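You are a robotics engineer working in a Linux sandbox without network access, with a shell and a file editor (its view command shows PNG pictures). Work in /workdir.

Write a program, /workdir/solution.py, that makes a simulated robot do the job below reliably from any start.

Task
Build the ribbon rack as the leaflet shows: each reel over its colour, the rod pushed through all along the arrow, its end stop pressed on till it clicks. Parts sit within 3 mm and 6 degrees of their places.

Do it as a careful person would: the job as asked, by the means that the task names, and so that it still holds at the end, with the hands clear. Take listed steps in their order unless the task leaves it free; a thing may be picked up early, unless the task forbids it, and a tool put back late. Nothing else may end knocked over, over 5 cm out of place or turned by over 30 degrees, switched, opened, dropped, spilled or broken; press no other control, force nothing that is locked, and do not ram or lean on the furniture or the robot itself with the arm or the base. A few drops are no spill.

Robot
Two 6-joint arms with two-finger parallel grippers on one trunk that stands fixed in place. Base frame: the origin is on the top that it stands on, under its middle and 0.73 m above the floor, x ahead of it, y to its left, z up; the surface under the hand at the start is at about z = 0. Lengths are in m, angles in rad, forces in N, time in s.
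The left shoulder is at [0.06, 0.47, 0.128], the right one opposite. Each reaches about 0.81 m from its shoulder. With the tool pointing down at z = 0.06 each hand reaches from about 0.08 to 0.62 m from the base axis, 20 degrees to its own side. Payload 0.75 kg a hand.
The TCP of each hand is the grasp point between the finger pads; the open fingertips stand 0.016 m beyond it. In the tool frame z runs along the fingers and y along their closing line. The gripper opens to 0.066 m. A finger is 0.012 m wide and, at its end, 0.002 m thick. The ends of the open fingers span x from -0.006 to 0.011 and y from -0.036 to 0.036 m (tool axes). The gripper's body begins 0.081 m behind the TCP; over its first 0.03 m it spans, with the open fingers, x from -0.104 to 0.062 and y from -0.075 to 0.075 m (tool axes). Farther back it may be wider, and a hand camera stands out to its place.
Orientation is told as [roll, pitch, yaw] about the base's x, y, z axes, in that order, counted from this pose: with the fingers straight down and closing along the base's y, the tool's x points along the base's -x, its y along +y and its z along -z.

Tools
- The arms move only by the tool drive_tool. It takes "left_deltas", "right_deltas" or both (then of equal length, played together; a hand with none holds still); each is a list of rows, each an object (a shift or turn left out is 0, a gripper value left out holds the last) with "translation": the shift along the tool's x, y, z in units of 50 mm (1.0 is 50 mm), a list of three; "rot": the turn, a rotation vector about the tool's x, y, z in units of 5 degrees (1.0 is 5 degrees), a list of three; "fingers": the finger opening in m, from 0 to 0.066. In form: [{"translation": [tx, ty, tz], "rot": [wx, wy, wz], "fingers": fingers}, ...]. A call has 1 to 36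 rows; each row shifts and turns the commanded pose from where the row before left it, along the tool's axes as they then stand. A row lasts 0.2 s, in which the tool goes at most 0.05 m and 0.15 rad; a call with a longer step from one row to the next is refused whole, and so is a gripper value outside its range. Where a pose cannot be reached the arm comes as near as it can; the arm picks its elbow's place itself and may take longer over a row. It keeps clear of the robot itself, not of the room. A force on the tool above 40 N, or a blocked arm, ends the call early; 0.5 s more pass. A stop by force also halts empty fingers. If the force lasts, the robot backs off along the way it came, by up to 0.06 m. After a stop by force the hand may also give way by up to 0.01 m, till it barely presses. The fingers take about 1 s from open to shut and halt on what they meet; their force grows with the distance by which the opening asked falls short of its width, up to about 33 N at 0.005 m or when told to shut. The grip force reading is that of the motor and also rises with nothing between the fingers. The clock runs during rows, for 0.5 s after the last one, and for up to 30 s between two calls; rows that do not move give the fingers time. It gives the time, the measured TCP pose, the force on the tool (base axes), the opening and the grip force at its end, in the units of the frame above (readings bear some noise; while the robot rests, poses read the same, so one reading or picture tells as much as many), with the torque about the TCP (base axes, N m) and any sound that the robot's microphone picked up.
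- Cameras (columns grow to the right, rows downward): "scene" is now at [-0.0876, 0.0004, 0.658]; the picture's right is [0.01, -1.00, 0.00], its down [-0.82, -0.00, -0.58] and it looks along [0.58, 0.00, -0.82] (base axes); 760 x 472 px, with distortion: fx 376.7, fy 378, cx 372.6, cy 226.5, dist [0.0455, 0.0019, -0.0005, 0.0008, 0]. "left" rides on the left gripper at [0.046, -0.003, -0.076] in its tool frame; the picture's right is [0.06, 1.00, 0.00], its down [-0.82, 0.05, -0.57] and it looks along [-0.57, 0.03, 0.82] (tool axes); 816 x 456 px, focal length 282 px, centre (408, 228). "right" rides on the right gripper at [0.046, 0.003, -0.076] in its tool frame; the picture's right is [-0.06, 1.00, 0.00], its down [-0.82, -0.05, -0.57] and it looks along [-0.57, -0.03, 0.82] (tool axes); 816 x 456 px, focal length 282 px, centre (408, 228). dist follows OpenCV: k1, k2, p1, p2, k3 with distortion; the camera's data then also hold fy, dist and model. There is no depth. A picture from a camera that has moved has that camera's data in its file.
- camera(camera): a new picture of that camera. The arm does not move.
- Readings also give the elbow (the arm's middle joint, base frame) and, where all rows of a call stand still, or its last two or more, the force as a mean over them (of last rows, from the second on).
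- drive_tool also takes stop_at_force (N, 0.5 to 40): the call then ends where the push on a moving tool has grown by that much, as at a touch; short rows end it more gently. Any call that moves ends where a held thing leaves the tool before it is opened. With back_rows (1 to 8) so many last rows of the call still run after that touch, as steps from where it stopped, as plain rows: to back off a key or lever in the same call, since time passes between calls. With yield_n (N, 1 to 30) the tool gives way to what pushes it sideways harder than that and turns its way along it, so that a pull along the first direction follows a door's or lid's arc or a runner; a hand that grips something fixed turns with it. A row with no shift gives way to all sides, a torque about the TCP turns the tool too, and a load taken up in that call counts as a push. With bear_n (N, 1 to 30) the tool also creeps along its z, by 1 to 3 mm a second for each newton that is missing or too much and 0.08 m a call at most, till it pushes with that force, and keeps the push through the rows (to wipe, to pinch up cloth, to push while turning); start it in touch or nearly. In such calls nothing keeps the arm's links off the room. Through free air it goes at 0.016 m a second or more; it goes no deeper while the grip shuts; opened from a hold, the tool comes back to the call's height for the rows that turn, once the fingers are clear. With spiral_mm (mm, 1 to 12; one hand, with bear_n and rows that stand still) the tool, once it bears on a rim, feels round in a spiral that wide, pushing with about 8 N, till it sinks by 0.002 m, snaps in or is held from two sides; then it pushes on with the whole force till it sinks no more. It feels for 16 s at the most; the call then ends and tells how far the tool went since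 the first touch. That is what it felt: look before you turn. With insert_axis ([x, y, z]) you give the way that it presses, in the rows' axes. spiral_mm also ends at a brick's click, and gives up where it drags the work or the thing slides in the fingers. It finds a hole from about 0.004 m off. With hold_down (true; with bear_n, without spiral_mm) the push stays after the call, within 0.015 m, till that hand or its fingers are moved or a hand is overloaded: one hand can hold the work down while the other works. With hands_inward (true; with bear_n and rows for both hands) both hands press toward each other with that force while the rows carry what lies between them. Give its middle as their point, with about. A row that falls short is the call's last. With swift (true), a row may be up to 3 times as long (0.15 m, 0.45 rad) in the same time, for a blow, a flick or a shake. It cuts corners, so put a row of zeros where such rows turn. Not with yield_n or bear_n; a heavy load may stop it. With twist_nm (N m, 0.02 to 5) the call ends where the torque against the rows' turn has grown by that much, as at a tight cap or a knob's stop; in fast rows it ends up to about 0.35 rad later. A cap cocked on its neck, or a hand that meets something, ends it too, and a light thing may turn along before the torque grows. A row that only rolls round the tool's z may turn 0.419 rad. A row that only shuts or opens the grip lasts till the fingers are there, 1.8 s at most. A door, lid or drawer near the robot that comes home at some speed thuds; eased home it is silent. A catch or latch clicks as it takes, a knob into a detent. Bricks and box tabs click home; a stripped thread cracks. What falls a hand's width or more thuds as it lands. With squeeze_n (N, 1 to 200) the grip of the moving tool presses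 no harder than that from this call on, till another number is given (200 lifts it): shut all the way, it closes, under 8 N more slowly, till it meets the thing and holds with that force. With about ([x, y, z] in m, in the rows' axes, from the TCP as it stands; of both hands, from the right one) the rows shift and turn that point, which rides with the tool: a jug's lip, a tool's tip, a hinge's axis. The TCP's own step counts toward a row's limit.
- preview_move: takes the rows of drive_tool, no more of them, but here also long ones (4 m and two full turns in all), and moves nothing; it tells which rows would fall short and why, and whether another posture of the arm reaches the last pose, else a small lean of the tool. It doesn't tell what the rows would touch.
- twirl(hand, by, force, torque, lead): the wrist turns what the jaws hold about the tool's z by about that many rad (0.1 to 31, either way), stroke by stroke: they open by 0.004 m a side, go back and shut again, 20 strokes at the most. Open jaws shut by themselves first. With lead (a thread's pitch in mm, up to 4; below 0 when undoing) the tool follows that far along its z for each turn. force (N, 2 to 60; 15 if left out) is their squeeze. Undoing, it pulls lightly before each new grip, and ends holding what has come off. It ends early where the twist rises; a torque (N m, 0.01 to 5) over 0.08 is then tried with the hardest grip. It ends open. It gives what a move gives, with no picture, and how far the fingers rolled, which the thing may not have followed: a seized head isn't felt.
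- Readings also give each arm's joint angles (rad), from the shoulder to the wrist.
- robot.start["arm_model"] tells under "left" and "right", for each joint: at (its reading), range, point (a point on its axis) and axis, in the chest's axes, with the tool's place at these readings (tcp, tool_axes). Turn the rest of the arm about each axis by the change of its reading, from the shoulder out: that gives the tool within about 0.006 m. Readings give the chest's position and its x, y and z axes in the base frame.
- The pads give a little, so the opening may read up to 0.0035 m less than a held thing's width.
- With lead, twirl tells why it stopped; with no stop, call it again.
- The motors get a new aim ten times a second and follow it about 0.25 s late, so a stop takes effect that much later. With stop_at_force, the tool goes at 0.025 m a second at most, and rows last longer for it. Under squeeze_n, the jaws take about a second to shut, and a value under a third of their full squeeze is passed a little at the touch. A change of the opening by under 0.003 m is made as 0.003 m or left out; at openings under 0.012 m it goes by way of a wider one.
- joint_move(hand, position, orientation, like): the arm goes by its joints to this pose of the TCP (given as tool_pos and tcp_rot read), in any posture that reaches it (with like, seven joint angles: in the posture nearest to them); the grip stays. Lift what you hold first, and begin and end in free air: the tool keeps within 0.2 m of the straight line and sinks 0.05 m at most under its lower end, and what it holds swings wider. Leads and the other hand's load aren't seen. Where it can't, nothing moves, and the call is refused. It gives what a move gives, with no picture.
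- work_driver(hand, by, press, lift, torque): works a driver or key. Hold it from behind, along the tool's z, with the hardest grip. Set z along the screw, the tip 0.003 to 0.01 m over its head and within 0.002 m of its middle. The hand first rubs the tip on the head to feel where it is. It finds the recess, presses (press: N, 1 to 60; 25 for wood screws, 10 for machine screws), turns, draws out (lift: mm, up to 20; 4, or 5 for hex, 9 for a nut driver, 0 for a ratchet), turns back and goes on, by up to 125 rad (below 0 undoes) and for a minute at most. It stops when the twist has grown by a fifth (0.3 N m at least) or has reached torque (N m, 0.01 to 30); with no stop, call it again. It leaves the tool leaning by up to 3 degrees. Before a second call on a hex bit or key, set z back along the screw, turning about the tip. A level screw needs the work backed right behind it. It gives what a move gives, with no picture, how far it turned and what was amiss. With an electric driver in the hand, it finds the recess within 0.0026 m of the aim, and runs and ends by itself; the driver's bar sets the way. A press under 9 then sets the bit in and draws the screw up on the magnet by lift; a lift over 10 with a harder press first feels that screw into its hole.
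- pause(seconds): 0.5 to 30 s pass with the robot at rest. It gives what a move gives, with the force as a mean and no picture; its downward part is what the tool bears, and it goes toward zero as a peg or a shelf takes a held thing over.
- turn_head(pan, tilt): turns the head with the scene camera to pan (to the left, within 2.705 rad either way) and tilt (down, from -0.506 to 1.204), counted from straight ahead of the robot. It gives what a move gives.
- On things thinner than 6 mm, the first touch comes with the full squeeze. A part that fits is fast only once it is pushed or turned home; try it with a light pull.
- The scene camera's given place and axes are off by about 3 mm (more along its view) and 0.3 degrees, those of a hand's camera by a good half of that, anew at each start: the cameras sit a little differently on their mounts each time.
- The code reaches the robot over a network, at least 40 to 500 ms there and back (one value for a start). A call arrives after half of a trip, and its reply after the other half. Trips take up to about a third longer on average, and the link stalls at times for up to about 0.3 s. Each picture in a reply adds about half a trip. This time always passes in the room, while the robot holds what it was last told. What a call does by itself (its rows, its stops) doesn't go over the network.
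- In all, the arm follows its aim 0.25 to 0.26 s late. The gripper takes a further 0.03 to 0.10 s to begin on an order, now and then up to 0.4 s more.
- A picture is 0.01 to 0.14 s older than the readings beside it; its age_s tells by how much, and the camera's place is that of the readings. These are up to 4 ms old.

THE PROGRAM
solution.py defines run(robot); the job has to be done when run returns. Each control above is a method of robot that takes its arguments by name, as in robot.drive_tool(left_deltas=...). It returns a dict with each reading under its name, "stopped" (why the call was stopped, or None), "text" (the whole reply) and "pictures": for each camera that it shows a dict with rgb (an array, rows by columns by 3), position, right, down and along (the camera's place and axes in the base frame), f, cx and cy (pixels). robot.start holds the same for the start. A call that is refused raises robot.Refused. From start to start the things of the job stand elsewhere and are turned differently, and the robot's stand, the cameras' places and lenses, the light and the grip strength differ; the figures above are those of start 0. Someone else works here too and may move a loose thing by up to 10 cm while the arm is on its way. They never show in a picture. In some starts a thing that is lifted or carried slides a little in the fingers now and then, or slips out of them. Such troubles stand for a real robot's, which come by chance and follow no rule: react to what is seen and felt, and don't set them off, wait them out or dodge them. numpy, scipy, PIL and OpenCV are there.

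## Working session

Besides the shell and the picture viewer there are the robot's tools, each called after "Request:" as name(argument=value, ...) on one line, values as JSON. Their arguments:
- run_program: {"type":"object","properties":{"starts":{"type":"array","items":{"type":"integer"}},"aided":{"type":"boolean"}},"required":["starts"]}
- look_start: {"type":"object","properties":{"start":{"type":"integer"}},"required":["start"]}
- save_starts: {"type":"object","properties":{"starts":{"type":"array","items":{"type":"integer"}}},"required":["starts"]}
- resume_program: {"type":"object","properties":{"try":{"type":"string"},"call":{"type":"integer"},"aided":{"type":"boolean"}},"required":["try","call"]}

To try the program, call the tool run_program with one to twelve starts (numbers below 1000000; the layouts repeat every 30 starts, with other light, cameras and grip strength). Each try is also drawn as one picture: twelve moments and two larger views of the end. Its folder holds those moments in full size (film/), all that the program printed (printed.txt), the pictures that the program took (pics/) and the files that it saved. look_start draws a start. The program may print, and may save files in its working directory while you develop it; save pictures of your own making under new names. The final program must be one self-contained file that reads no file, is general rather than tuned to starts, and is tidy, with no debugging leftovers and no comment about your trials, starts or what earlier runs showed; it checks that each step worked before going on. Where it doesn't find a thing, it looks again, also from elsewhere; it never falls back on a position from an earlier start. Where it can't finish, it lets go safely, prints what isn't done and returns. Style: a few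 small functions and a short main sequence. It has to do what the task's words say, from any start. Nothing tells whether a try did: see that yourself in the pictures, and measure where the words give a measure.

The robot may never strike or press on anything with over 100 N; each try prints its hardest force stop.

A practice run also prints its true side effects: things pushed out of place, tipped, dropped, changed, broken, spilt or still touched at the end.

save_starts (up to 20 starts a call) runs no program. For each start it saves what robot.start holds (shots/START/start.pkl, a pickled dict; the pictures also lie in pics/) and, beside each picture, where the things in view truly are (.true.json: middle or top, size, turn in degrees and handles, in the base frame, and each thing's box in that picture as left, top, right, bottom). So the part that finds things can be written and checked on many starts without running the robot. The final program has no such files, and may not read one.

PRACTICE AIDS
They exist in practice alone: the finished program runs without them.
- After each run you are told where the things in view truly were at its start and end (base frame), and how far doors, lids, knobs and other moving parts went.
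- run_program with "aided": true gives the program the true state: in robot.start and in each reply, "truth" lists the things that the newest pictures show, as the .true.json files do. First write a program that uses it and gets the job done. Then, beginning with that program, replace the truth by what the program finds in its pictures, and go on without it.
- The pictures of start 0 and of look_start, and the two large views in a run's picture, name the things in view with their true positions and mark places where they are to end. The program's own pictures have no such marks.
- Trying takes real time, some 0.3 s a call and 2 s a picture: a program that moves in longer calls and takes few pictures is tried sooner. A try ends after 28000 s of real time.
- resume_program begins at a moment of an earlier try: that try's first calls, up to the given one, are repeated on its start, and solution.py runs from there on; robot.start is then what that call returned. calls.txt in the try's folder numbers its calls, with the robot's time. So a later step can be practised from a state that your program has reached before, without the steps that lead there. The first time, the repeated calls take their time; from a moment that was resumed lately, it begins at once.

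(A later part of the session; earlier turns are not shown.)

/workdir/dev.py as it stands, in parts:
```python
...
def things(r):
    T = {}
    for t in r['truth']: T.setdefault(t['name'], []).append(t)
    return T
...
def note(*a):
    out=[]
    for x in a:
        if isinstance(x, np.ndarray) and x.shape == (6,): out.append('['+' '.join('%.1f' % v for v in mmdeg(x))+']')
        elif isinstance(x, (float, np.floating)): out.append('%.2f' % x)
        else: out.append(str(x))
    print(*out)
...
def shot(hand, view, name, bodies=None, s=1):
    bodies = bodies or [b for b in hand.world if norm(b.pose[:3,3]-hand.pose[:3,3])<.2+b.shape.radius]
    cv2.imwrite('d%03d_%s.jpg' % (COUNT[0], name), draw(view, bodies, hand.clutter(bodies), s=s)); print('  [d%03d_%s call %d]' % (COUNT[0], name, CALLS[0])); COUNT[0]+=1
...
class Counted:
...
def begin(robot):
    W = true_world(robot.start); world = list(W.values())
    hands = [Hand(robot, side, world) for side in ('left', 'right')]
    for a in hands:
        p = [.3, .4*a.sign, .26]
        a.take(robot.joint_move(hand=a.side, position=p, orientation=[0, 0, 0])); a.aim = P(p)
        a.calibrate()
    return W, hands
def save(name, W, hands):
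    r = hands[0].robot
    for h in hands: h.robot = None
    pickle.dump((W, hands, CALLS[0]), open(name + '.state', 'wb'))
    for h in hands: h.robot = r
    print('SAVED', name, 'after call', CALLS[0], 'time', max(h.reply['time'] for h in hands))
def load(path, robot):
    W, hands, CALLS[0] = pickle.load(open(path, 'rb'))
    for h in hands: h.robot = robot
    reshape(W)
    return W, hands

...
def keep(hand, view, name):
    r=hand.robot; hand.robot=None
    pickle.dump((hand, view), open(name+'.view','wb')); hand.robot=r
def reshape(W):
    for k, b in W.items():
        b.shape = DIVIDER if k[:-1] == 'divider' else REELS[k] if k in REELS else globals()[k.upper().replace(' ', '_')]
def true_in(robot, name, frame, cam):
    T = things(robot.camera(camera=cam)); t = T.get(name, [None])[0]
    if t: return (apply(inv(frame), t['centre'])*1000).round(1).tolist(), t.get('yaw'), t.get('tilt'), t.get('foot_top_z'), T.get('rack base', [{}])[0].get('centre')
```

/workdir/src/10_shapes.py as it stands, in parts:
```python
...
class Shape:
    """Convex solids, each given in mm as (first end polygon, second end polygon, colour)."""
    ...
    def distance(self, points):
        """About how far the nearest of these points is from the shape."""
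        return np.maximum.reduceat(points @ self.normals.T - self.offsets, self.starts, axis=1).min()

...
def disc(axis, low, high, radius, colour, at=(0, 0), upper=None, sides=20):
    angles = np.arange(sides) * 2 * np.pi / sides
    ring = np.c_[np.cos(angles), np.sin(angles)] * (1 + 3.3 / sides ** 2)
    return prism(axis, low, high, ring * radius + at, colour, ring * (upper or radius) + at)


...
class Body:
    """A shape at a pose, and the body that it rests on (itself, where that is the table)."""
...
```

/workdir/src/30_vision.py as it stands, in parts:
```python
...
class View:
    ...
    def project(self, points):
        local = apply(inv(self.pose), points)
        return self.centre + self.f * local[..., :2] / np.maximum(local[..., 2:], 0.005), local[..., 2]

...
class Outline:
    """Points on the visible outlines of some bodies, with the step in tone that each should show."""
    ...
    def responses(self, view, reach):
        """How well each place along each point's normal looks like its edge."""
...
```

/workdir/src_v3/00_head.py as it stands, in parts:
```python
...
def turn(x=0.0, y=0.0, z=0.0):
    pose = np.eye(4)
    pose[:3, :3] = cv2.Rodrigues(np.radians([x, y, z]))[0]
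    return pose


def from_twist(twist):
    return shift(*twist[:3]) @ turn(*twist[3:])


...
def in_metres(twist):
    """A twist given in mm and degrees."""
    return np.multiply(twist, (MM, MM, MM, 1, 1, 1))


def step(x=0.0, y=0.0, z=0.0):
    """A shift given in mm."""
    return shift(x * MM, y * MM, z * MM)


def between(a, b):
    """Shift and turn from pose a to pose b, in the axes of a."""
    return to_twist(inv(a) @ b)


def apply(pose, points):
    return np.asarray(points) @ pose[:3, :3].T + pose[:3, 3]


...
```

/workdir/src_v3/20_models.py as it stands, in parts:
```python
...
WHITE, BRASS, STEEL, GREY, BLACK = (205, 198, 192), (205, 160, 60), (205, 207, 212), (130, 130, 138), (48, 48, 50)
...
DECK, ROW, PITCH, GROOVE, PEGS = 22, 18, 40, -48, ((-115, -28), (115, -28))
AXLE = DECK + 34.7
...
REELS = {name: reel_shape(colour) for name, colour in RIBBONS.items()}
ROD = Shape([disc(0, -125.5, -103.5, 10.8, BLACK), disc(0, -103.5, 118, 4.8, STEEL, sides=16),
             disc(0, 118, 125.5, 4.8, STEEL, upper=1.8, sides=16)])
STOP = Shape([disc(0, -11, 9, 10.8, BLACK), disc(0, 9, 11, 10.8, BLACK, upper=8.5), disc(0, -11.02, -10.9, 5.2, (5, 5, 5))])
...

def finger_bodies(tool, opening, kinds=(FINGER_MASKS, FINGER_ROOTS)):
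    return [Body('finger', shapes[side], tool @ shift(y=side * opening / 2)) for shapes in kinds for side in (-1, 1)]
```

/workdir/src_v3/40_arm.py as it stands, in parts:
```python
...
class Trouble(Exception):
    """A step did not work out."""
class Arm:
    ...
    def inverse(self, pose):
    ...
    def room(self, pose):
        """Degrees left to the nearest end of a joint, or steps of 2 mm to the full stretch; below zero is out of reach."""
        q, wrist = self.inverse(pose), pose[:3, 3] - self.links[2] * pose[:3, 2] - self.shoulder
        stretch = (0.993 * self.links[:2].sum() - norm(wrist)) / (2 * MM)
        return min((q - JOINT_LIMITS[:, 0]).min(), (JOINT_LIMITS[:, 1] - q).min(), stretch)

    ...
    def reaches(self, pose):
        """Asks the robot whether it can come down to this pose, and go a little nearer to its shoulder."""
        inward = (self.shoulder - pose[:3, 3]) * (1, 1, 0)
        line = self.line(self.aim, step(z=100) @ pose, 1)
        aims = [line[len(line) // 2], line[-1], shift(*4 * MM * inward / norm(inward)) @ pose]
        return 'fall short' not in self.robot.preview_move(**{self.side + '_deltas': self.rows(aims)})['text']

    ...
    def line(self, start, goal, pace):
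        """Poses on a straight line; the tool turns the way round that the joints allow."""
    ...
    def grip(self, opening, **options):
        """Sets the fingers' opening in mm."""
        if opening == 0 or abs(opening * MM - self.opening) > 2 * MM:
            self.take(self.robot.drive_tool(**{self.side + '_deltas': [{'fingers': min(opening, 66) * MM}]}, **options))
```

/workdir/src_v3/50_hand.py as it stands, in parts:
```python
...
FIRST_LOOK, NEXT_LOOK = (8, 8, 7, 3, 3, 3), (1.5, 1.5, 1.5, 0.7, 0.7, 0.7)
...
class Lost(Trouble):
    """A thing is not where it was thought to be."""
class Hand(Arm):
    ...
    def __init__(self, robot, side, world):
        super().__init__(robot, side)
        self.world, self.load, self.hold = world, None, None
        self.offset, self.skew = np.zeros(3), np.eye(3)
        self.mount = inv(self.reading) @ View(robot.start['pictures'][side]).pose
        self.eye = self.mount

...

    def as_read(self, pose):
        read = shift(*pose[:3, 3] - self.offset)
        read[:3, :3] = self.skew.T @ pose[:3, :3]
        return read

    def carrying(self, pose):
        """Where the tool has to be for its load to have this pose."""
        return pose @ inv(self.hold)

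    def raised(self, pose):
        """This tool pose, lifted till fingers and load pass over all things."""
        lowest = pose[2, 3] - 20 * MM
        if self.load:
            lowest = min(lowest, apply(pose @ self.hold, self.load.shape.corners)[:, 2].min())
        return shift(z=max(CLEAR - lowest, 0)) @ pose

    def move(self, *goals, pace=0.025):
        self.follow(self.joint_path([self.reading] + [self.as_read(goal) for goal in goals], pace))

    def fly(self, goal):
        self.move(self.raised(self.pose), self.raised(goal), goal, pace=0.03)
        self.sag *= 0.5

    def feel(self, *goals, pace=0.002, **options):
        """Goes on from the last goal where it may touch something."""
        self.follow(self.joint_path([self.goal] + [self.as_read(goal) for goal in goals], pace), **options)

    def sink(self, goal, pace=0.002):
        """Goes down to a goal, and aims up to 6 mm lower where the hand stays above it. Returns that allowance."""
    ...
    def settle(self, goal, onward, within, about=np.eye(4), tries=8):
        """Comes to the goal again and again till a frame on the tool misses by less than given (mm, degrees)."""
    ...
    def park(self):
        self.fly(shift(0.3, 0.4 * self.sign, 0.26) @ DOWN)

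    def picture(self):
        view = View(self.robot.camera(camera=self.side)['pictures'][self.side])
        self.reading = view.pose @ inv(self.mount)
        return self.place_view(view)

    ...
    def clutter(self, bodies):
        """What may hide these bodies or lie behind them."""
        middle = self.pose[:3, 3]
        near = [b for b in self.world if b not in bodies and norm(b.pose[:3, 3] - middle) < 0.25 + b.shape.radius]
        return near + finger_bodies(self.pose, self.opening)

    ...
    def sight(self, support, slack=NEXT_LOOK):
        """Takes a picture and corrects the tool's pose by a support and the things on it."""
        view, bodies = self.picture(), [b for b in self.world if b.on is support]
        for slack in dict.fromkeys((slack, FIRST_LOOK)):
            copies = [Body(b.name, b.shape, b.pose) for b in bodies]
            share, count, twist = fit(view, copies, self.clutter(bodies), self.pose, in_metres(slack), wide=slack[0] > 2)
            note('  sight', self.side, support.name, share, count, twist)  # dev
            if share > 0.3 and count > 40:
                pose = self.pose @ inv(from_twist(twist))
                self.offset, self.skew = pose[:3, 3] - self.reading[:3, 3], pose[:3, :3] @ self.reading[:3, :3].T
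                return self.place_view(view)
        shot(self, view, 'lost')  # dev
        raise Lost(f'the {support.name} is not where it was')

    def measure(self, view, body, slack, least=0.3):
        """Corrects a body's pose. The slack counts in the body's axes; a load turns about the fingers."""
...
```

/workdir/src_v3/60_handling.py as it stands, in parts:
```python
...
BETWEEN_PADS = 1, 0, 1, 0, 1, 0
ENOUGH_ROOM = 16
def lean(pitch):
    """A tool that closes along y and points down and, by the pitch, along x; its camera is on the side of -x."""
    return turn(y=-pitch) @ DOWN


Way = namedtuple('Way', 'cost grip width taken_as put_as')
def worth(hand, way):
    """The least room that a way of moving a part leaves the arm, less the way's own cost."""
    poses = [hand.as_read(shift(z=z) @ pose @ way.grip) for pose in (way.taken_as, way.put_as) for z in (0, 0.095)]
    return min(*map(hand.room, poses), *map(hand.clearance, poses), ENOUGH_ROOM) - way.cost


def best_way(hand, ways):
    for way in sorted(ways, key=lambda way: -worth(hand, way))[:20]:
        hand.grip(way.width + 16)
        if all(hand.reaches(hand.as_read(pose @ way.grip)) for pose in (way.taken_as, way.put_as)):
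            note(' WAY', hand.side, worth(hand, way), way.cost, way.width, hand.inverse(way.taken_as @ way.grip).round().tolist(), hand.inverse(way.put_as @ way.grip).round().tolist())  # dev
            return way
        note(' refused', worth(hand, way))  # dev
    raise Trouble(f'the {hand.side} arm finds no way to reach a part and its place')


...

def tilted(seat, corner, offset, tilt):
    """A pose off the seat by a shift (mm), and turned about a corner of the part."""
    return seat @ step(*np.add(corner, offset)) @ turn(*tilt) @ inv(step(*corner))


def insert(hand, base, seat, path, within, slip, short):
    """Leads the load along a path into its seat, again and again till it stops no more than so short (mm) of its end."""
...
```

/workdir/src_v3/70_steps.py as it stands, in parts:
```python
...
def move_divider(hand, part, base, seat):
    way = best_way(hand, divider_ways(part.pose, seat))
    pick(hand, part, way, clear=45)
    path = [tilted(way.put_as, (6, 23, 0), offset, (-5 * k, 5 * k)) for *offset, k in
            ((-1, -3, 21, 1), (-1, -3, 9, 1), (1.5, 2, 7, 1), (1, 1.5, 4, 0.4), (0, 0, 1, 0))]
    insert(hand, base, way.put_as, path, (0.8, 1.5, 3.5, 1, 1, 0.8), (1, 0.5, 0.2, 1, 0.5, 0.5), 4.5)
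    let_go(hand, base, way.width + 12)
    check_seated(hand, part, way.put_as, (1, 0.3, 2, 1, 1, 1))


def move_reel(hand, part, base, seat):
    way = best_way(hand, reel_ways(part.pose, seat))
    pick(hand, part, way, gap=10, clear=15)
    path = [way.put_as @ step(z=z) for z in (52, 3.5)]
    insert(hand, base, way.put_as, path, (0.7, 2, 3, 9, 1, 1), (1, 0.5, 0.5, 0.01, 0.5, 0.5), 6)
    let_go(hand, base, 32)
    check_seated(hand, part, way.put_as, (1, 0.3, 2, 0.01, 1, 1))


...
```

```bash
cd /workdir; python - <<'E'
p='src/50_hand.py'; s=open(p).read()
s=s.replace('''        super().__init__(robot, side)
        self.world, self.load, self.hold = world, None, None
        self.offset, self.skew = np.zeros(3), np.eye(3)
''','''        self.world, self.mate, self.load, self.hold = world, None, None, None
        self.offset, self.skew = np.zeros(3), np.eye(3)
        super().__init__(robot, side)
''')
s=s.replace('''    def as_read(self, pose):''','''    @pose.setter
    def pose(self, pose):
        self.offset, self.skew = pose[:3, 3] - self.reading[:3, 3], pose[:3, :3] @ self.reading[:3, :3].T

    def take(self, reply):
        super().take(reply)
        if self.load:
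            self.load.pose = self.pose @ self.hold

    def as_read(self, pose):''')
s=s.replace('''                pose = self.pose @ inv(from_twist(twist))
                self.offset, self.skew = pose[:3, 3] - self.reading[:3, 3], pose[:3, :3] @ self.reading[:3, :3].T
''','''                self.pose = self.pose @ inv(from_twist(twist))
''')
s=s.replace('''        return near + finger_bodies(self.pose, self.opening)''','''        return near + finger_bodies(self.pose, self.opening) + finger_bodies(self.mate.pose, self.mate.opening)''')
open(p,'w').write(s)
p='dev.py'; s=open(p).read()
s=s.replace('''    for h in hands: h.robot = robot
    reshape(W)''','''    for h in hands: h.robot = robot
    hands[0].mate, hands[1].mate = hands[::-1]
    reshape(W)''')
s=s.replace('''    for a in hands:
        p = [.3''','''    hands[0].mate, hands[1].mate = hands[::-1]
    for a in hands:
        p = [.3''')
s=s.replace('''    r=hand.robot; hand.robot=None
    pickle.dump((hand, view), open(name+'.view','wb')); hand.robot=r''','''    r=hand.robot; hand.robot=hand.mate.robot=None; sl=view.slopes; view.slopes=None; rgb=view.rgb; view.rgb=np.float16(rgb)
    pickle.dump((hand, view), open(name+'.view','wb')); hand.robot=hand.mate.robot=r; view.slopes=sl; view.rgb=rgb''')
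open(p,'w').write(s)
E
cat > src/75_rod.py <<'E'


# ---------------------------------------------------------------- rod and end stop

HEAD, THREAD = -114.5, 229
STATIONS = 7, 22, 62, 102, 142, 182, 214, THREAD + 1


def rod_seat(base):
    return base.pose @ step(2.8, ROW, AXLE) @ turn(z=180)


def threaded(base, depth, tip=0, head=6):
    """The rod with its tip so deep behind the first divider's face, and its two ends so high over the axle (mm)."""
    return tilted(rod_seat(base), (125.5, 0, 0), (depth - THREAD, 0, tip), (0, np.degrees((head - tip) / 240)))


def round_ways(pose, seat, at, width, pitches, rolls=(0, -15, 15, -30, 30, -42, 42)):
    """Grips across a round part that lies along x; about its own axis it may be taken at any angle."""
    return [Way(abs(pitch - pitches[0]) / 8 + abs(roll) / 10, step(at) @ lean(pitch) @ step(z=-5), width, pose @ turn(x=roll), seat)
            for pitch in pitches for roll in rolls]


def lookouts(hand, base):
    """Poses from which a hand sees the arrow's end of the rack: from right above the axle, and from the robot's side."""
    side = -np.sign(base.pose[0, 1])
    above = [base.pose @ step(x, ROW, 150) @ lean(pitch) for x in (20, -20, -60) for pitch in (20, 35)]
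    beside = [base.pose @ step(x, ROW + 100 * side, 100) @ turn(z=-side * yaw) @ lean(pitch)
              for x, yaw in ((60, 40), (20, 33), (-20, 28)) for pitch in (45, 35)]
    return [max(poses, key=lambda pose: min(hand.room(pose), ENOUGH_ROOM)) for poses in (above, beside)]


def locate_load(hand, view, slack):
    """Corrects a hand's pose by where its load is in a picture of the other hand."""
    if not hand.mate.measure(view, hand.load, slack):
        shot(hand.mate, view, 'unseen', [hand.load])  # dev
        raise Lost(f'the {hand.load.name} is not seen in the {hand.side} hand')
    shot(hand.mate, view, 'load', [hand.load])  # dev
    hand.pose = hand.carrying(hand.load.pose)


def aim_rod(hand, base, slack):
    """Finds where the rod is: sideways from above, then its height from the side."""
    for lookout, free in zip(lookouts(hand.mate, base), ((0.5, 1, 0.001, 0.001, 0.001, 0.25), (0.3, 0.001, 1, 0.001, 0.25, 0.001))):
        hand.mate.fly(lookout)
        hand.take(hand.mate.reply)
        locate_load(hand, hand.mate.sight(base, FIRST_LOOK), np.multiply(free, slack))


def advance(hand, base, goal):
    """Pushes the rod on under the other hand's eye; tells how far (mm) the rack was pushed along."""
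    hand.feel(hand.carrying(goal), pace=0.003)
    view, before, rack = hand.mate.picture(), base.pose, [b for b in hand.world if b.on is base]
    fit(view, rack, hand.mate.clutter(rack), base.pose, in_metres((4, 2, 0.01, 0.01, 0.01, 1)))
    locate_load(hand, view, (1.5, 0.01, 1.5, 0.01, 0.5, 0.01))
    note(' ADVANCE', between(before, base.pose), between(rod_seat(base), hand.load.pose), hand.force)  # dev
    return -between(before, base.pose)[0] / MM
E
cat > solution.py <<'E'
import sys; sys.path.insert(0,'/workdir')
from dev import *
def run(robot):
    robot = Counted(robot); t0 = time.time()
    W, hands = load('/workdir/runs/029_start19/held.state', robot); base = W['base']; L, R = hands; rod = W['rod']
    R.hold = R.hold @ step(HEAD) @ turn(y=-4.3) @ step(-HEAD)
    def tell(n):
        seat = rod_seat(base)
        note(n, 'own', between(seat, rod.pose), apply(inv(seat) @ rod.pose, [.1255, 0, 0]) * 1000, true_in(robot, 'reel rod', seat, 'scene'))
    R.move(R.carrying(threaded(base, -40, 10, 10)))
    aim_rod(R, base, 12); tell('first')
    R.move(R.carrying(threaded(base, -25)))
    aim_rod(R, base, 3); tell('second')
    save('aimed', W, hands)
    R.settle(R.carrying(threaded(base, -8)), R.carrying(threaded(base, 0)), (3, 1.2, 1.2, 9, 0.6, 0.6), R.hold @ step(125.5))
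    v = R.picture(); shot(R, v, 'entry', [rod]); tell('entry')
    for depth in STATIONS:
        pushed = advance(R, base, threaded(base, depth, -5 if depth > 10 else -1, 6 - depth / 57)); tell(depth)
        if pushed > 3: break
    save('threaded', W, hands)
E
```

```text
(no output)
```

Request:
resume_program(try="029_start19", call=491, aided=true)

```text
start 19: the program crashed; ended at 881 s after 35 calls; force stops 0; side effects: rr rod is still touched; picture: runs/031_start19/film.png
truly, at the start (base frame, m): rack base middle [0.394, -0.017, 0.021], turned -97.0 degrees; divider middle [0.131, 0.359, 0.037], turned -63.0 degrees; divider middle [0.151, 0.32, 0.037], turned -63.0 degrees; divider middle [0.171, 0.281, 0.037], turned -63.0 degrees; divider middle [0.191, 0.242, 0.037], turned -63.0 degrees; divider middle [0.211, 0.203, 0.037], turned -63.0 degrees; divider middle [0.232, 0.164, 0.037], turned -63.0 degrees; red ribbon reel middle [0.382, 0.307, 0.034], turned -9.0 degrees; yellow ribbon reel middle [0.409, 0.47, 0.034], turned -9.0 degrees; green ribbon reel middle [0.373, 0.253, 0.034], turned -9.0 degrees; blue ribbon reel middle [0.391, 0.361, 0.034], turned -9.0 degrees; purple ribbon reel middle [0.4, 0.416, 0.034], turned -9.0 degrees; reel rod middle [0.177, -0.313, 0.025], turned 16.0 degrees; guide bar middle [0.38, -0.305, 0.005], turned -62.0 degrees; brass inch scale middle [0.247, -0.038, 0.019], turned -69.0 degrees; black end stop middle [0.225, -0.298, 0.016], turned -164.0 degrees
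truly, at the end (base frame, m): rack base middle [0.394, -0.017, 0.021], turned -97.0 degrees; divider middle [0.42, 0.042, 0.041], turned 83.0 degrees; divider middle [0.415, 0.002, 0.041], turned -97.0 degrees; divider middle [0.41, -0.037, 0.041], turned -97.0 degrees; divider middle [0.405, -0.077, 0.042], turned -97.0 degrees; divider middle [0.4, -0.116, 0.042], turned -97.0 degrees; red ribbon reel middle [0.423, 0.065, 0.054], turned 156.0 degrees; yellow ribbon reel middle [0.418, 0.025, 0.055], turned 168.0 degrees; green ribbon reel middle [0.413, -0.015, 0.055], turned 168.0 degrees; blue ribbon reel middle [0.409, -0.054, 0.056], turned 170.0 degrees; purple ribbon reel middle [0.403, -0.094, 0.056], turned 167.0 degrees; reel rod middle [0.411, -0.03, 0.058], turned 172.0 degrees; guide bar middle [0.38, -0.305, 0.005], turned -62.0 degrees; brass inch scale middle [0.247, -0.038, 0.019], turned -69.0 degrees; black end stop middle [0.227, -0.297, 0.016], turned -164.0 degrees; grooved holder middle [0.247, -0.038, 0.006], turned -69.0 degrees
9 1.8 0.0 1.2 0.2] [-6.8 -1.   0.7]
7 own [-221.5 1.9 1.8 0.0 1.2 0.2] [-96.033   2.307  -0.715] ([-214.1, 2.7, 2.3], 171.0, 91, [0.042, 0.076], [0.394, -0.017, 0.021])
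  measure left rod 0.56 96 [0.0 -0.0 0.7 -0.0 -0.2 -0.0]
  [d006_load call 511]
 ADVANCE [0.0 0.1 0.0 -0.0 -0.0 -0.0] [-206.5 1.2 2.3 -0.1 2.1 0.3] [-6.6 -2.1 -0.3]
22 own [-206.5 1.2 2.3 -0.1 2.1 0.3] [-81.089   1.928  -2.336] ([-198.8, 1.6, 2.3], 170.0, 92, [0.04, 0.078], [0.394, -0.017, 0.021])
  measure left rod 0.53 86 [0.0 -0.0 0.5 -0.0 -0.0 0.0]
  [d007_load call 514]
 ADVANCE [-0.1 -0.1 0.0 -0.0 -0.0 0.0] [-167.0 1.1 2.4 -0.2 2.1 0.2] [-5.9 -3.4  0.9]
62 own [-167.0 1.1 2.4 -0.2 2.1 0.2] [-41.561   1.607  -2.168] ([-158.5, 0.5, 2.3], 170.0, 92, [0.04, 0.078], [0.394, -0.017, 0.021])
  measure left rod 0.54 71 [0.0 -0.0 0.6 -0.0 -0.1 -0.0]
  [d008_load call 517]
 ADVANCE [-0.1 0.2 0.0 -0.0 -0.0 -0.1] [-127.4 0.1 1.2 -0.2 2.0 0.5] [-7.6 -4.4  1.1]
102 own [-127.4 0.1 1.2 -0.2 2.0 0.5] [-2.003  1.312 -3.15 ] ([-119.1, -0.7, 2.3], 171.0, 91, [0.041, 0.077], [0.394, -0.017, 0.021])
  measure left rod 0.41 57 [0.1 -0.0 -0.0 -0.0 -0.1 0.0]
  [d009_load call 520]
 ADVANCE [0.1 0.1 0.0 0.0 -0.0 -0.1] [-88.0 0.4 0.1 -0.2 2.1 0.2] [-6.6 -5.4  0.7]
142 own [-88.0 0.4 0.1 -0.2 2.1 0.2] [37.46   0.986 -4.55 ] ([-78.8, 0.2, 1.3], 171.0, 91, [0.041, 0.076], [0.394, -0.017, 0.021])
  measure left rod 0.38 33 [-0.0 0.0 -0.2 -0.0 -0.0 -0.0]
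  [d010_load call 523]
 ADVANCE [0.5 0.0 -0.0 0.0 0.0 -0.0] [-48.5 -0.0 -1.5 -0.2 2.0 0.4] [-7.  -6.2  0.6]
182 own [-48.5 -0.0 -1.5 -0.2 2.0 0.4] [76.864  0.95  -5.879] ([-39.0, 0.0, 1.3], 172.0, 91, [0.041, 0.075], [0.394, -0.017, 0.021])
  measure left rod 0.06 15 [0.0 0.0 -0.2 -0.0 -0.1 -0.0]
  [d011_unseen call 526]
Traceback (most recent call last):
  File "solution.py", line 18, in run
    pushed = advance(R, base, threaded(base, depth, -5 if depth > 10 else -1, 6 - depth / 57)); tell(depth)
  File "/workdir/src/75_rod.py", line 55, in advance
    locate_load(hand, view, (1.5, 0.01, 1.5, 0.01, 0.5, 0.01))
    ~~~~~~~~~~~^^^^^^^^^^^^^^^^^^^^^^^^^^^^^^^^^^^^^^^^^^^^^^^
  File "/workdir/src/75_rod.py", line 37, in locate_load
    raise Lost(f'the {hand.load.name} is not seen in the {hand.side} hand')
dev.Lost: the rod is not seen in the right hand
```

```bash
cd /workdir/runs/031_start19; head -32 printed.txt | cut -c1-200; python ../../mont.py d002_load.jpg d003_load.jpg d008_load.jpg d011_unseen.jpg -c 2 -s 0.95 -o ../../v/a.png
```

```text
  sight left base 0.78 571 [9.2 6.9 2.6 -1.3 1.9 -2.0]
  measure left rod 0.76 62 [-3.9 0.4 0.0 -0.0 -0.0 -0.3]
  [d000_load call 494]
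  sight left base 0.62 1033 [-3.5 -7.9 -6.4 2.9 -1.5 1.5]
  measure left rod 0.51 81 [0.8 -0.0 2.0 0.0 0.2 -0.0]
  [d001_load call 496]
first own [-270.7 4.8 9.7 0.6 0.1 -0.3] [-145.238    4.102    9.422] ([-264.8, 6.3, 8.3], 174.0, 89, [0.048, 0.083], [0.394, -0.017, 0.021])
  sight left base 0.76 585 [8.6 6.4 2.8 -1.8 2.1 -2.3]
  measure left rod 0.69 72 [0.0 -0.4 0.0 -0.0 -0.0 -0.2]
  [d002_load call 500]
  sight left base 0.61 1032 [-3.6 -8.1 -6.6 2.9 -1.3 1.5]
  measure left rod 0.54 99 [0.1 -0.0 -0.5 -0.0 -0.5 -0.0]
  [d003_load call 502]
second own [-253.2 0.1 1.0 -0.3 0.9 0.1] [-127.676    0.24    -0.986] ([-246.1, 1.6, 1.3], 172.0, 90, [0.042, 0.073], [0.394, -0.017, 0.021])
SAVED aimed after call 503 time 845.8
   settle 0 [0.3 -0.3 -0.6 0.1 -0.2 -0.1]
  [d004_entry call 505]
entry own [-237.2 -0.6 2.2 -0.0 1.3 -0.2] [-111.701   -1.024   -0.548] ([-229.9, 1.5, 2.3], 172.0, 91, [0.042, 0.075], [0.394, -0.017, 0.021])
  measure left rod 0.53 101 [0.1 0.0 -0.6 -0.0 -0.3 -0.0]
  [d005_load call 508]
 ADVANCE [-0.2 0.1 0.0 -0.0 -0.0 0.0] [-221.5 1.9 1.8 0.0 1.2 0.2] [-6.8 -1.   0.7]
7 own [-221.5 1.9 1.8 0.0 1.2 0.2] [-96.033   2.307  -0.715] ([-214.1, 2.7, 2.3], 171.0, 91, [0.042, 0.076], [0.394, -0.017, 0.021])
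  measure left rod 0.56 96 [0.0 -0.0 0.7 -0.0 -0.2 -0.0]
  [d006_load call 511]
 ADVANCE [0.0 0.1 0.0 -0.0 -0.0 -0.0] [-206.5 1.2 2.3 -0.1 2.1 0.3] [-6.6 -2.1 -0.3]
22 own [-206.5 1.2 2.3 -0.1 2.1 0.3] [-81.089   1.928  -2.336] ([-198.8, 1.6, 2.3], 170.0, 92, [0.04, 0.078], [0.394, -0.017, 0.021])
  measure left rod 0.53 86 [0.0 -0.0 0.5 -0.0 -0.0 0.0]
  [d007_load call 514]
 ADVANCE [-0.1 -0.1 0.0 -0.0 -0.0 0.0] [-167.0 1.1 2.4 -0.2 2.1 0.2] [-5.9 -3.4  0.9]
62 own [-167.0 1.1 2.4 -0.2 2.1 0.2] [-41.561   1.607  -2.168] ([-158.5, 0.5, 2.3], 170.0, 92, [0.04, 0.078], [0.394, -0.017, 0.021])
  measure left rod 0.54 71 [0.0 -0.0 0.6 -0.0 -0.1 -0.0]
  [d008_load call 517]
```

View /workdir/v/a.png

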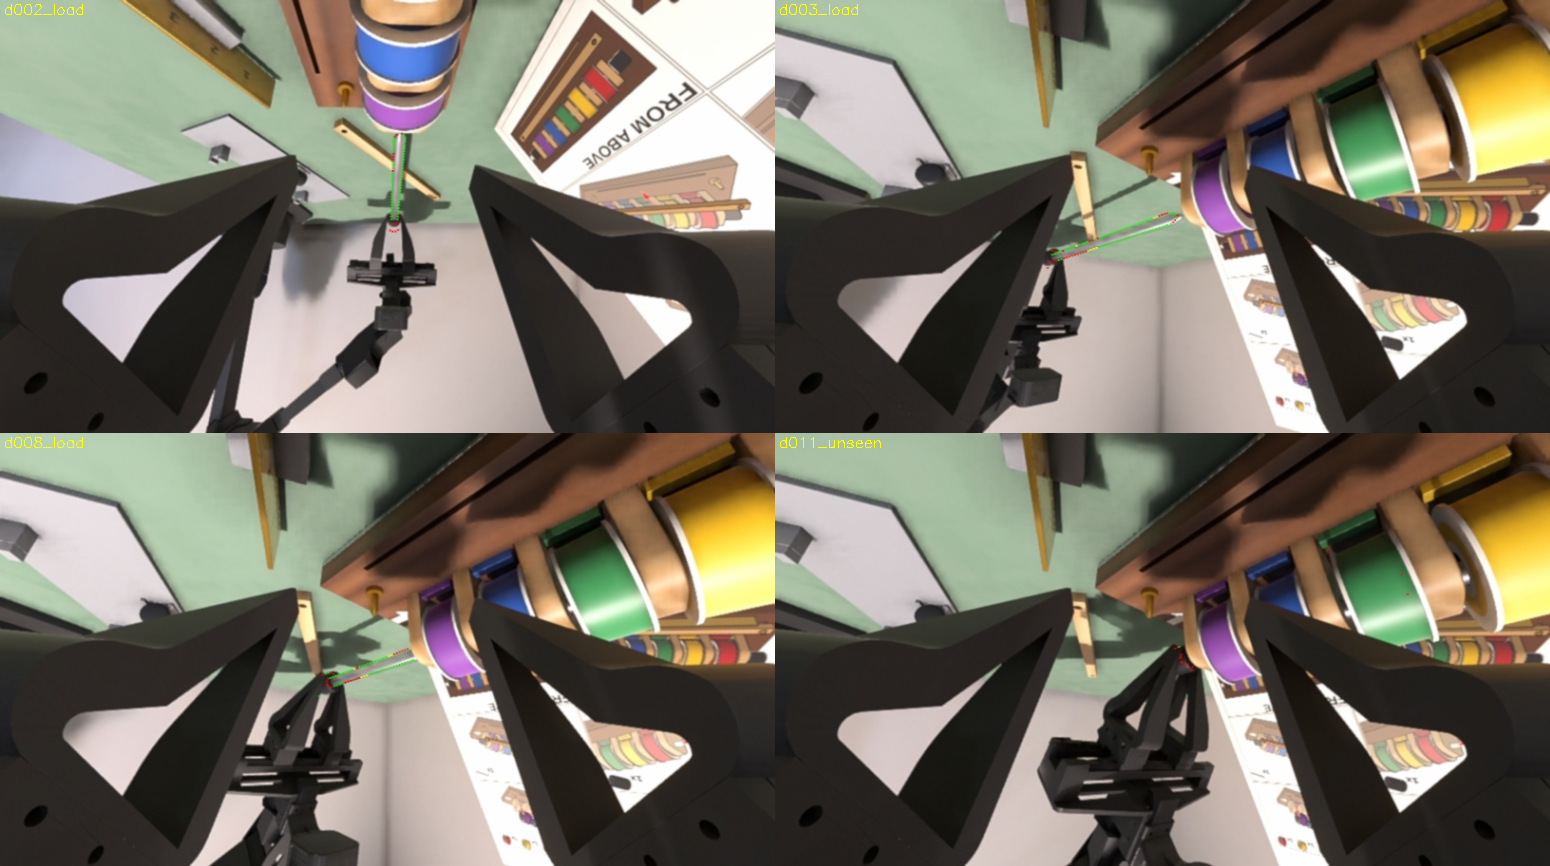

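```bash
cd /workdir/runs/031_start19; ls pics | tr '\n' ' '; python - <<'E'
import cv2, numpy as np, glob
fs=sorted(glob.glob('pics/*left.png'))
ims=[]
for f,d,c in ((fs[0],'d000_load.jpg',(380,110,460,250)),(fs[1],'d001_load.jpg',(330,190,470,290)),(fs[3],'d003_load.jpg',(330,190,470,290))):
    col=[cv2.resize(cv2.imread(x)[c[1]:c[3],c[0]:c[2]],None,fx=400/(c[3]-c[1]),fy=400/(c[3]-c[1]),interpolation=cv2.INTER_CUBIC) for x in (f,d)]
    ims.append(np.vstack(col))
cv2.imwrite('../../v/a.png',np.hstack(ims))
E
```

```text
547_left.json 547_left.png 549_left.json 549_left.png 550_scene.json 550_scene.png 553_left.json 553_left.png 555_left.json 555_left.png 556_scene.json 556_scene.png 558_right.json 558_right.png 559_scene.json 559_scene.png 561_left.json 561_left.png 562_scene.json 562_scene.png 564_left.json 564_left.png 565_scene.json 565_scene.png 567_left.json 567_left.png 568_scene.json 568_scene.png 570_left.json 570_left.png 571_scene.json 571_scene.png 573_left.json 573_left.png 574_scene.json 574_scene.png 576_left.json 576_left.png 577_scene.json 577_scene.png 579_left.json 579_left.png 
```

View /workdir/v/a.png

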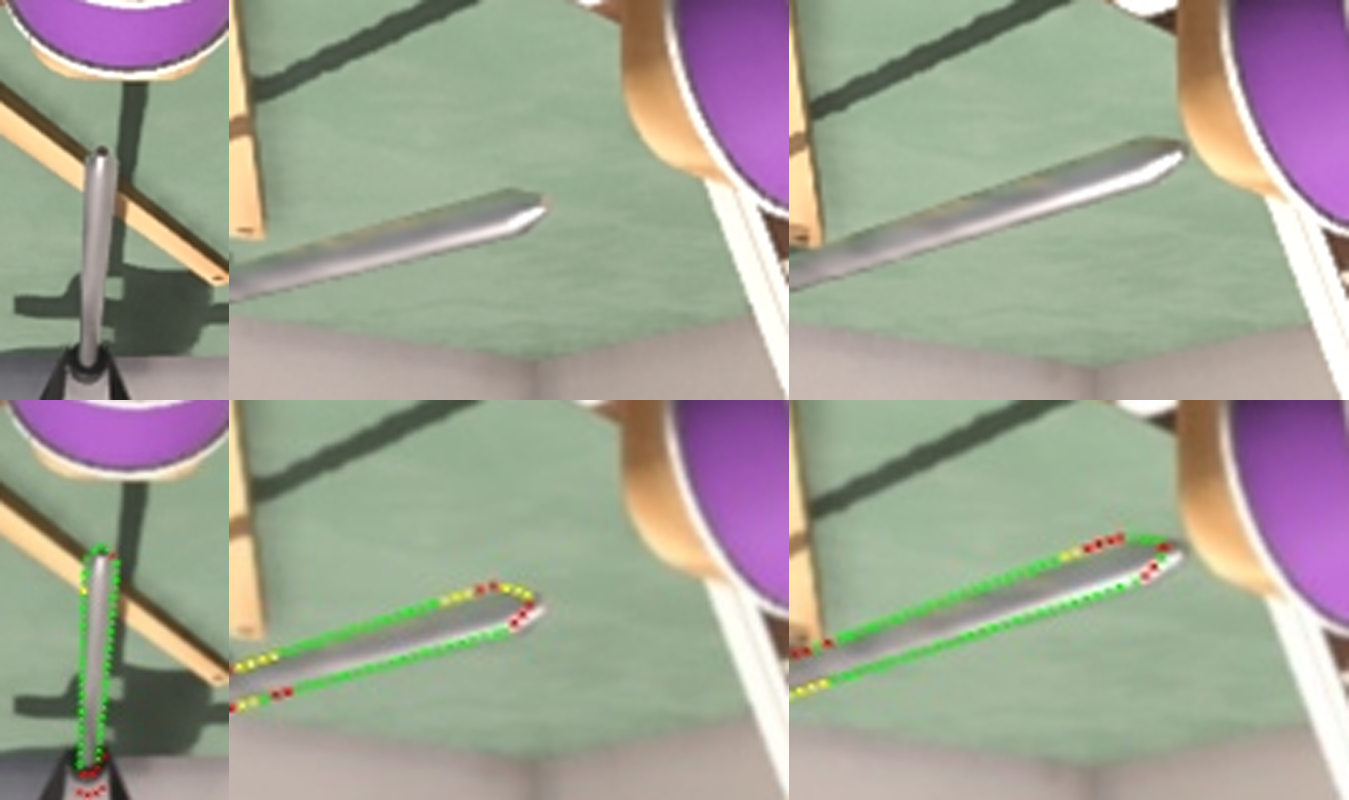

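```bash
cd /workdir; cat > t22.py <<'E'
from dev import *
def rod(r, cone=7.5, tip=1.8): return Shape([disc(0, -125.5, -103.5, 10.8, BLACK), disc(0, -103.5, 125.5-cone, r, STEEL, sides=16), disc(0, 125.5-cone, 125.5, r, STEEL, upper=tip, sides=16)])
for k in (1,2,3):
  h,v=pickle.load(open('runs/030_start19/v%d.view'%k,'rb')); h.mate=h; reshape({b.name: b for b in h.world})
  out=[]
  for r in (3.8,4,4.2,4.4,4.6,4.8,5):
    c=Body('rod',rod(r),h.load.pose); o=h.clutter([h.load])
    fit(v,[c],o,c.pose@step(HEAD),in_metres((.5,.5,.5,.01,1,1)),wide=False)
    ol=Outline(v,[c],o,2); off,st=ol.responses(v,3); loc=apply(inv(c.pose),ol.points)*1000
    m=(loc[:,0]>-90)&(loc[:,0]<0)&(st.max(1)>.5)
    d=off[np.arange(len(off)),st.argmax(1)]
    px=v.project(ol.points)[0]; ax=v.project(apply(c.pose,loc*[1,0,0]/1000))[0]
    out.append(round(float((d*np.sign(((px-ax)*ol.normals).sum(1)))[m].mean()),2))
  print(out)
E
python t22.py
```

```text
[0.37, 1.34, 1.03, 0.71, 0.31, 0.0, -0.37]
[0.55, 1.01, 1.23, 0.97, 0.59, 0.18, -0.16]
[2.06, 1.81, 1.42, 1.1, 0.7, 0.32, 0.03]
```

```bash
cd /workdir; sed -n 1,30p t18.py; ls runs/029_start19/pics | tr '\n' ' '; python - <<'E'
import cv2, numpy as np, glob
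R=sorted(glob.glob('runs/029_start19/pics/*right.png')); L=sorted(glob.glob('runs/029_start19/pics/*left.png'))
ims=[]
for f,c in ((R[0],(300,230,400,330)),(R[1],(305,235,405,335)),(L[0],(80,100,180,200)),(R[2],(640,0,740,100))):
    ims.append(cv2.resize(np.uint8(np.clip(cv2.imread(f)[c[1]:c[3],c[0]:c[2]]*1.2,0,255)),None,fx=3.8,fy=3.8,interpolation=cv2.INTER_CUBIC))
cv2.imwrite('v/a.png',np.hstack(ims))
E
```

```text
from dev import *
def ortho(view, frame, x, y, s=12):
    gx, gy = np.meshgrid(np.arange(x[0]*s, x[1]*s)/s, np.arange(y[1]*s, y[0]*s, -1)/s)
    p = view.project(apply(frame, np.stack([gx, gy, 0*gx], -1)*MM))[0]
    a = cv2.remap(view.raw if hasattr(view,'raw') else view.rgb, np.float32(p), None, cv2.INTER_CUBIC)
    a = np.uint8(np.clip(255*(np.maximum(a,0)/np.percentile(a,99))**.7,0,255))[..., ::-1].copy()
    for k in range(int(np.ceil(y[0]/5))*5, y[1], 5):
        r=int((y[1]-k)*s); cv2.line(a,(0,r),(14,r),(255,255,0)); cv2.line(a,(a.shape[1]//2-3,r),(a.shape[1]//2+3,r),(255,255,0)); cv2.putText(a,str(k),(16,r+4),0,.4,(255,255,0))
    for k in range(int(np.ceil(x[0]/5))*5, x[1], 5):
        c=int((k-x[0])*s); cv2.line(a,(c,0),(c,14),(255,255,0)); cv2.putText(a,str(k),(c-6,26),0,.4,(255,255,0))
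    return a
if __name__=='__main__':
    out=[]
    for n in 'ab':
        h,v=pickle.load(open(f'runs/027_start19/{n}.view','rb')); base=h.world[0]
        out.append(ortho(v, base.pose@step(106,ROW,DECK)@turn(z=90)@turn(x=90), (-30,30),(-3,62),9))
    for n,yaw in (('c',90),('d',50)):
        h,v=pickle.load(open(f'runs/027_start19/{n}.view','rb')); base=h.world[0]
        out.append(ortho(v, base.pose@step(115,-28,DECK)@turn(z=yaw)@turn(x=90), (-9,9),(-5,27),18)[:585])
    H=max(o.shape[0] for o in out)
    cv2.imwrite('v/a.png',np.hstack([np.pad(o,((0,H-o.shape[0]),(0,4),(0,0))) for o in out]))
511_right.json 511_right.png 513_right.json 513_right.png 527_right.json 527_right.png 528_left.json 528_left.png 529_right.json 529_right.png 530_scene.json 530_scene.png 532_right.json 532_right.png 533_left.json 533_left.png 534_right.json 534_right.png 535_scene.json 535_scene.png 537_right.json 537_right.png 538_left.json 538_left.png 539_right.json 539_right.png 540_scene.json 540_scene.png 
```

View /workdir/v/a.png

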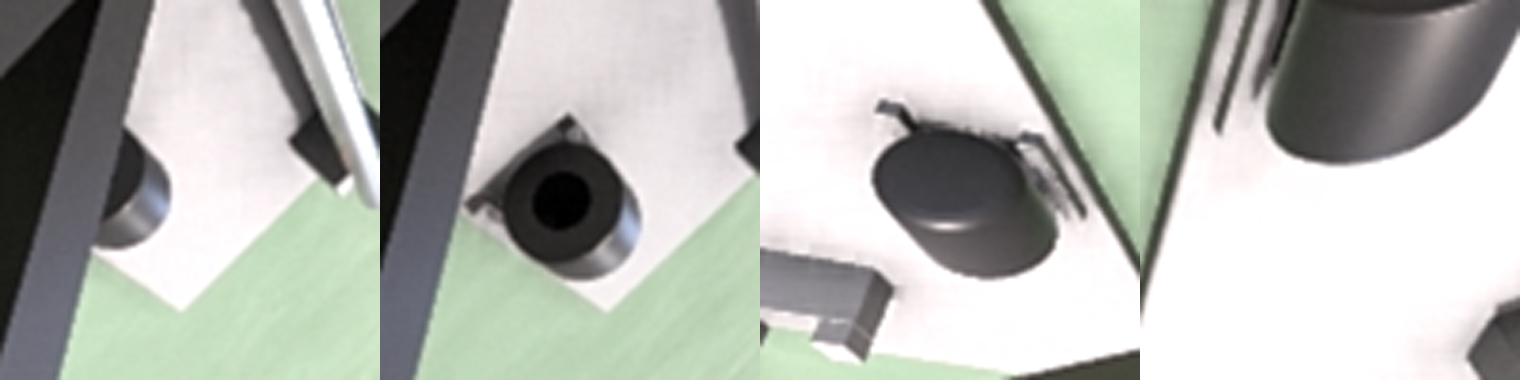

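```bash
cd /workdir; python - <<'E'
p='src/20_models.py'; s=open(p).read()
s=s.replace("disc(0, -103.5, 118, 4.8, STEEL, sides=16)","disc(0, -103.5, 118, 4.9, STEEL, sides=16)").replace("125.5, 4.8, STEEL, upper","125.5, 4.9, STEEL, upper")
s=s.replace('''

def finger_bodies(''','''FINGER_POINTS = np.array([(np.interp(-z, (-15.7, 20, 45), xs), y * np.interp(-z, (-15.7, 20, 45), (1.85, 11, 19)), z)
                          for z in np.arange(15.7, -60, -5) for xs in ((-1.85, -8, -14), (3, 4, 6), (8, 17, 27)) for y in (0, 1)])


def finger_bodies(''')
open(p,'w').write(s)

p='src/60_handling.py'; s=open(p).read()
a=s.index('def best_way('); b=s.index('def tilted(')
s=s[:a]+'''def crowding(hand, part, way):
    """A cost for fingers that come within 3 mm of the table or of other things."""
    points = np.vstack([(FINGER_POINTS + (0, way.width / 2 + 5, 0)) * (1, side, 1) for side in (-1, 1)]) * MM
    gaps = [3 * MM]
    for tool in (way.taken_as @ way.grip, way.put_as @ way.grip):
        near = [b for b in hand.world if b is not part and norm(b.pose[:3, 3] - tool[:3, 3]) < b.shape.radius + 0.08]
        gaps += [apply(tool, points)[:, 2].min()] + [b.shape.distance(apply(inv(b.pose) @ tool, points)) for b in near]
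    return 3 * (3 - min(gaps) / MM)


def best_way(hand, part, ways):
    for way in sorted(ways, key=lambda way: crowding(hand, part, way) - worth(hand, way))[:20]:
        hand.grip(way.width + 16)
        if all(hand.reaches(hand.as_read(pose @ way.grip)) for pose in (way.taken_as, way.put_as)):
            note(' WAY', hand.side, worth(hand, way), way.cost, crowding(hand, part, way), way.width, hand.inverse(way.taken_as @ way.grip).round().tolist(), hand.inverse(way.put_as @ way.grip).round().tolist())  # dev
            return way
        note(' refused', worth(hand, way))  # dev
    raise Trouble(f'the {hand.side} arm finds no way to reach the {part.name} and its place')


def backed(tool, distance):
    """This tool pose, drawn back (mm) as steeply as it can go without moving along its closing line."""
    way = np.array([0, 0, 1]) - tool[2, 1] * tool[:3, 1]
    return step(*way * distance / norm(way)) @ tool


def grasp(hand, part, way, clear, slack=(1, 1, 0.3, 1, 1, 1), gap=10):
    """Comes down on a part from so far (mm) above its grip and shuts the fingers on it."""
    part.pose, grip, width = way.taken_as, way.grip, way.width
    hand.grip(width + 24)
    hand.fly(step(z=25 + 30 * abs((part.pose @ grip)[2, 1])) @ backed(part.pose @ grip, clear))
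    hand.sight(part.on, FIRST_LOOK)
    hand.move(backed(part.pose @ grip, clear + 5))
    view = hand.sight(part.on)
    if not hand.measure(view, part, slack):
        shot(hand, view, 'missing')  # dev
        raise Lost(f'the {part.name} is not where it was')
    shot(hand, view, 'pick')  # dev
    goal = part.pose @ grip
    hand.grip(width + gap)
    hand.settle(backed(goal, clear), goal, (2, 1.5, 3, 1, 1, 1), tries=4)
    hand.sink(goal, pace=0.005)
    note('  at part', between(part.pose, hand.pose @ inv(grip)))  # dev
    hand.grip(0)
    if abs(hand.opening / MM - width + 1) > 3:
        raise Lost(f'the {part.name} was not gripped')
    hand.load, hand.hold, part.on = part, from_twist(between(hand.pose, goal) * BETWEEN_PADS) @ inv(grip), None
    note('  hold', hand.opening * 1000, between(inv(grip), hand.hold))  # dev


def pick(hand, part, way, clear, **options):
    grasp(hand, part, way, clear, **options)
    hand.feel(step(z=15) @ hand.pose, pace=0.004)
    hand.move(hand.raised(hand.pose))


def let_go(hand, support, opening):
    part, hand.load = hand.load, None
    hand.grip(opening)
    part.on = support
    hand.feel(backed(hand.pose, 12), pace=0.003)
    hand.move(backed(hand.pose, 30))


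'''+s[b:]
open(p,'w').write(s)
p='src/70_steps.py'; s=open(p).read()
s=s.replace("best_way(hand, divider_ways","best_way(hand, part, divider_ways").replace("best_way(hand, reel_ways","best_way(hand, part, reel_ways")
s=s.replace("pick(hand, part, way, clear=45)","pick(hand, part, way, 45, gap=12)").replace("pick(hand, part, way, gap=10, clear=15)","pick(hand, part, way, 15)")
open(p,'w').write(s)
E
cat > src/75_rod.py <<'E'


# ---------------------------------------------------------------- rod and end stop

HEAD, THREAD, ROUND = -116, 229, 21.6
ROLLS = 0, -15, 15, -30, 30, -42, 42


def rod_seat(base):
    return base.pose @ step(2.8, ROW, AXLE - 0.8) @ turn(z=180)


def threaded(base, depth, tip=0, head=6):
    """The rod with its tip so deep behind the first divider's face, and its two ends so much too high (mm)."""
    return tilted(rod_seat(base), (125.5, 0, 0), (depth - THREAD, 0, tip), (0, np.degrees((head - tip) / 240)))


def round_ways(pose, seat, grip, pitches, rolls=ROLLS, seat_rolls=(0,), width=ROUND):
    """Grips across a round part that lies along x; about its own axis it may be taken and put at any angle."""
    return [Way(abs(pitch - pitches[0]) / 8 + (abs(a) + abs(b)) / 10 + deep / 2, grip @ lean(pitch) @ step(-2, 0, -deep), width,
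                pose @ turn(x=a), seat @ turn(x=b))
            for pitch in pitches for a in rolls for b in seat_rolls for deep in (5, 9)]


def lookouts(hand, base):
    """Poses from which a hand sees the arrow's end of the rack: from right above the axle, and from the robot's side."""
    side = -np.sign(base.pose[0, 1])
    above = [base.pose @ step(x, ROW, 150) @ lean(pitch) for x in (20, -20, -60) for pitch in (20, 35)]
    beside = [base.pose @ step(x, ROW + 100 * side, 100) @ turn(z=-side * yaw) @ lean(pitch)
              for x, yaw in ((60, 36), (20, 30), (-20, 26)) for pitch in (45, 35)]
    return [max(poses, key=lambda pose: min(hand.room(pose), ENOUGH_ROOM)) for poses in (above, beside)]


def aim_rod(hand, base, slack):
    """The other hand looks where the rod is: sideways and lengthways from above, then its height from the side."""
    mate, rod, fixed = hand.mate, hand.load, 0.01
    slacks = (7, slack, fixed, fixed, fixed, slack / 4), (fixed, fixed, slack, fixed, slack / 4, fixed)
    for lookout, free in zip(lookouts(mate, base), slacks):
        mate.fly(lookout)
        hand.take(mate.reply)
        view = mate.sight(base, FIRST_LOOK)
        seen = mate.measure(view, rod, free)
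        shot(mate, view, 'rod', [rod])  # dev
        if not seen:
            raise Lost(f'the rod is not seen in the {hand.side} hand')
        hand.pose = hand.carrying(rod.pose)


def push_rod(hand, base, depth, low):
    """Pushes the rod on, its tip aimed so low (mm). The other hand's picture tells how far (mm) the rack went along."""
    hand.feel(hand.carrying(threaded(base, depth, -low, 6 - depth / 57)), pace=0.003)
    view, before, rack = hand.mate.picture(), base.pose, [b for b in hand.world if b.on is base]
    fit(view, rack, hand.mate.clutter(rack), base.pose, in_metres((5, 2, 0.01, 0.01, 0.01, 1)))
    note(' PUSH', depth, between(before, base.pose), between(rod_seat(base), hand.load.pose), hand.force)  # dev
    return -between(before, base.pose)[0] / MM


def enter_rod(hand, base):
    for attempt in range(5):
        for slack in (12, 3):
            hand.move(hand.carrying(threaded(base, -45, slack - 3, slack + 3)), pace=0.008)
            aim_rod(hand, base, slack)
        start, onward = (hand.carrying(threaded(base, depth)) for depth in (-9, 0))
        hand.settle(start, onward, (3, 1, 1, 9, 0.6, 0.6), hand.hold @ step(125.5))
        if all(push_rod(hand, base, depth, low) < 2 for depth, low in ((4, 0), (12, 1))):
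            return
    raise Trouble('the rod does not find the first hole')


def set_rod(hand, base, rod):
    pick(hand, rod, best_way(hand, rod, round_ways(rod.pose, threaded(base, 0), step(HEAD), (30, 20, 40))), 25)
    hand.fly(hand.carrying(threaded(base, -60, 30, 30)))
    enter_rod(hand, base)
    depth, jams = 12, 0
    while jams < 6 and depth < THREAD + 20:
        depth += 18 if depth < THREAD - 30 else 5
        if push_rod(hand, base, depth, 5 + jams) > 1.5:
            if depth > THREAD - 12:
                break
            depth, jams = depth - 25, jams + 1
            push_rod(hand, base, depth, 5 + jams)
    else:
        raise Trouble('the rod does not go through')
    hand.feel(hand.carrying(threaded(base, depth - 4, 0, 0)))
    let_go(hand, base, 34)
    rod.pose = rod_seat(base)


def lay_in_groove(hand, base, stop):
    """Lays the end stop where the other hand can take it."""
    seats = [base.pose @ step(x, GROOVE, DECK + 10.7) @ turn(z=180) for x in (0, 30, -30, 60)]
    seat = max(seats, key=lambda seat: min(ENOUGH_ROOM, *(h.room(seat @ lean(20 * -h.sign)) for h in (hand, hand.mate))))
    way = best_way(hand, stop, round_ways(stop.pose, seat, step(), (15, 0, 30), seat_rolls=(0, -15, 15)))
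    pick(hand, stop, way, 20)
    path = [step(z=z) @ way.put_as for z in (12, 0)]
    insert(hand, base, way.put_as, path, (3, 1, 3, 9, 2, 2), (1, 0.2, 1, 0.01, 1, 0.5), 2)
    let_go(hand, base, 28)
    stop.pose = seat


def stop_seat(base):
    return rod_seat(base) @ step(120.5)
E
cat > solution.py <<'E'
import sys; sys.path.insert(0,'/workdir')
from dev import *
def run(robot):
    robot = Counted(robot); t0 = time.time()
    W, hands = load('/workdir/runs/026_start19/reels.state', robot); base = W['base']; L, R = hands; rod = W['rod']; stop = W['stop']
    L.grip(66)
    set_rod(R, base, rod); print(true_in(robot, 'reel rod', rod_seat(base), 'scene'))
    L.park()
    save('rod', W, hands)
    lay_in_groove(R, base, stop); R.park()
    print(true_in(robot, 'black end stop', base.pose, 'scene'))
    save('groove', W, hands)
    way = best_way(L, stop, round_ways(stop.pose @ turn(z=180), stop_seat(base) @ turn(z=180), step(-1), (30, 20, 40)))
    print(time.time()-t0)
E
```

```text
(no output)
```

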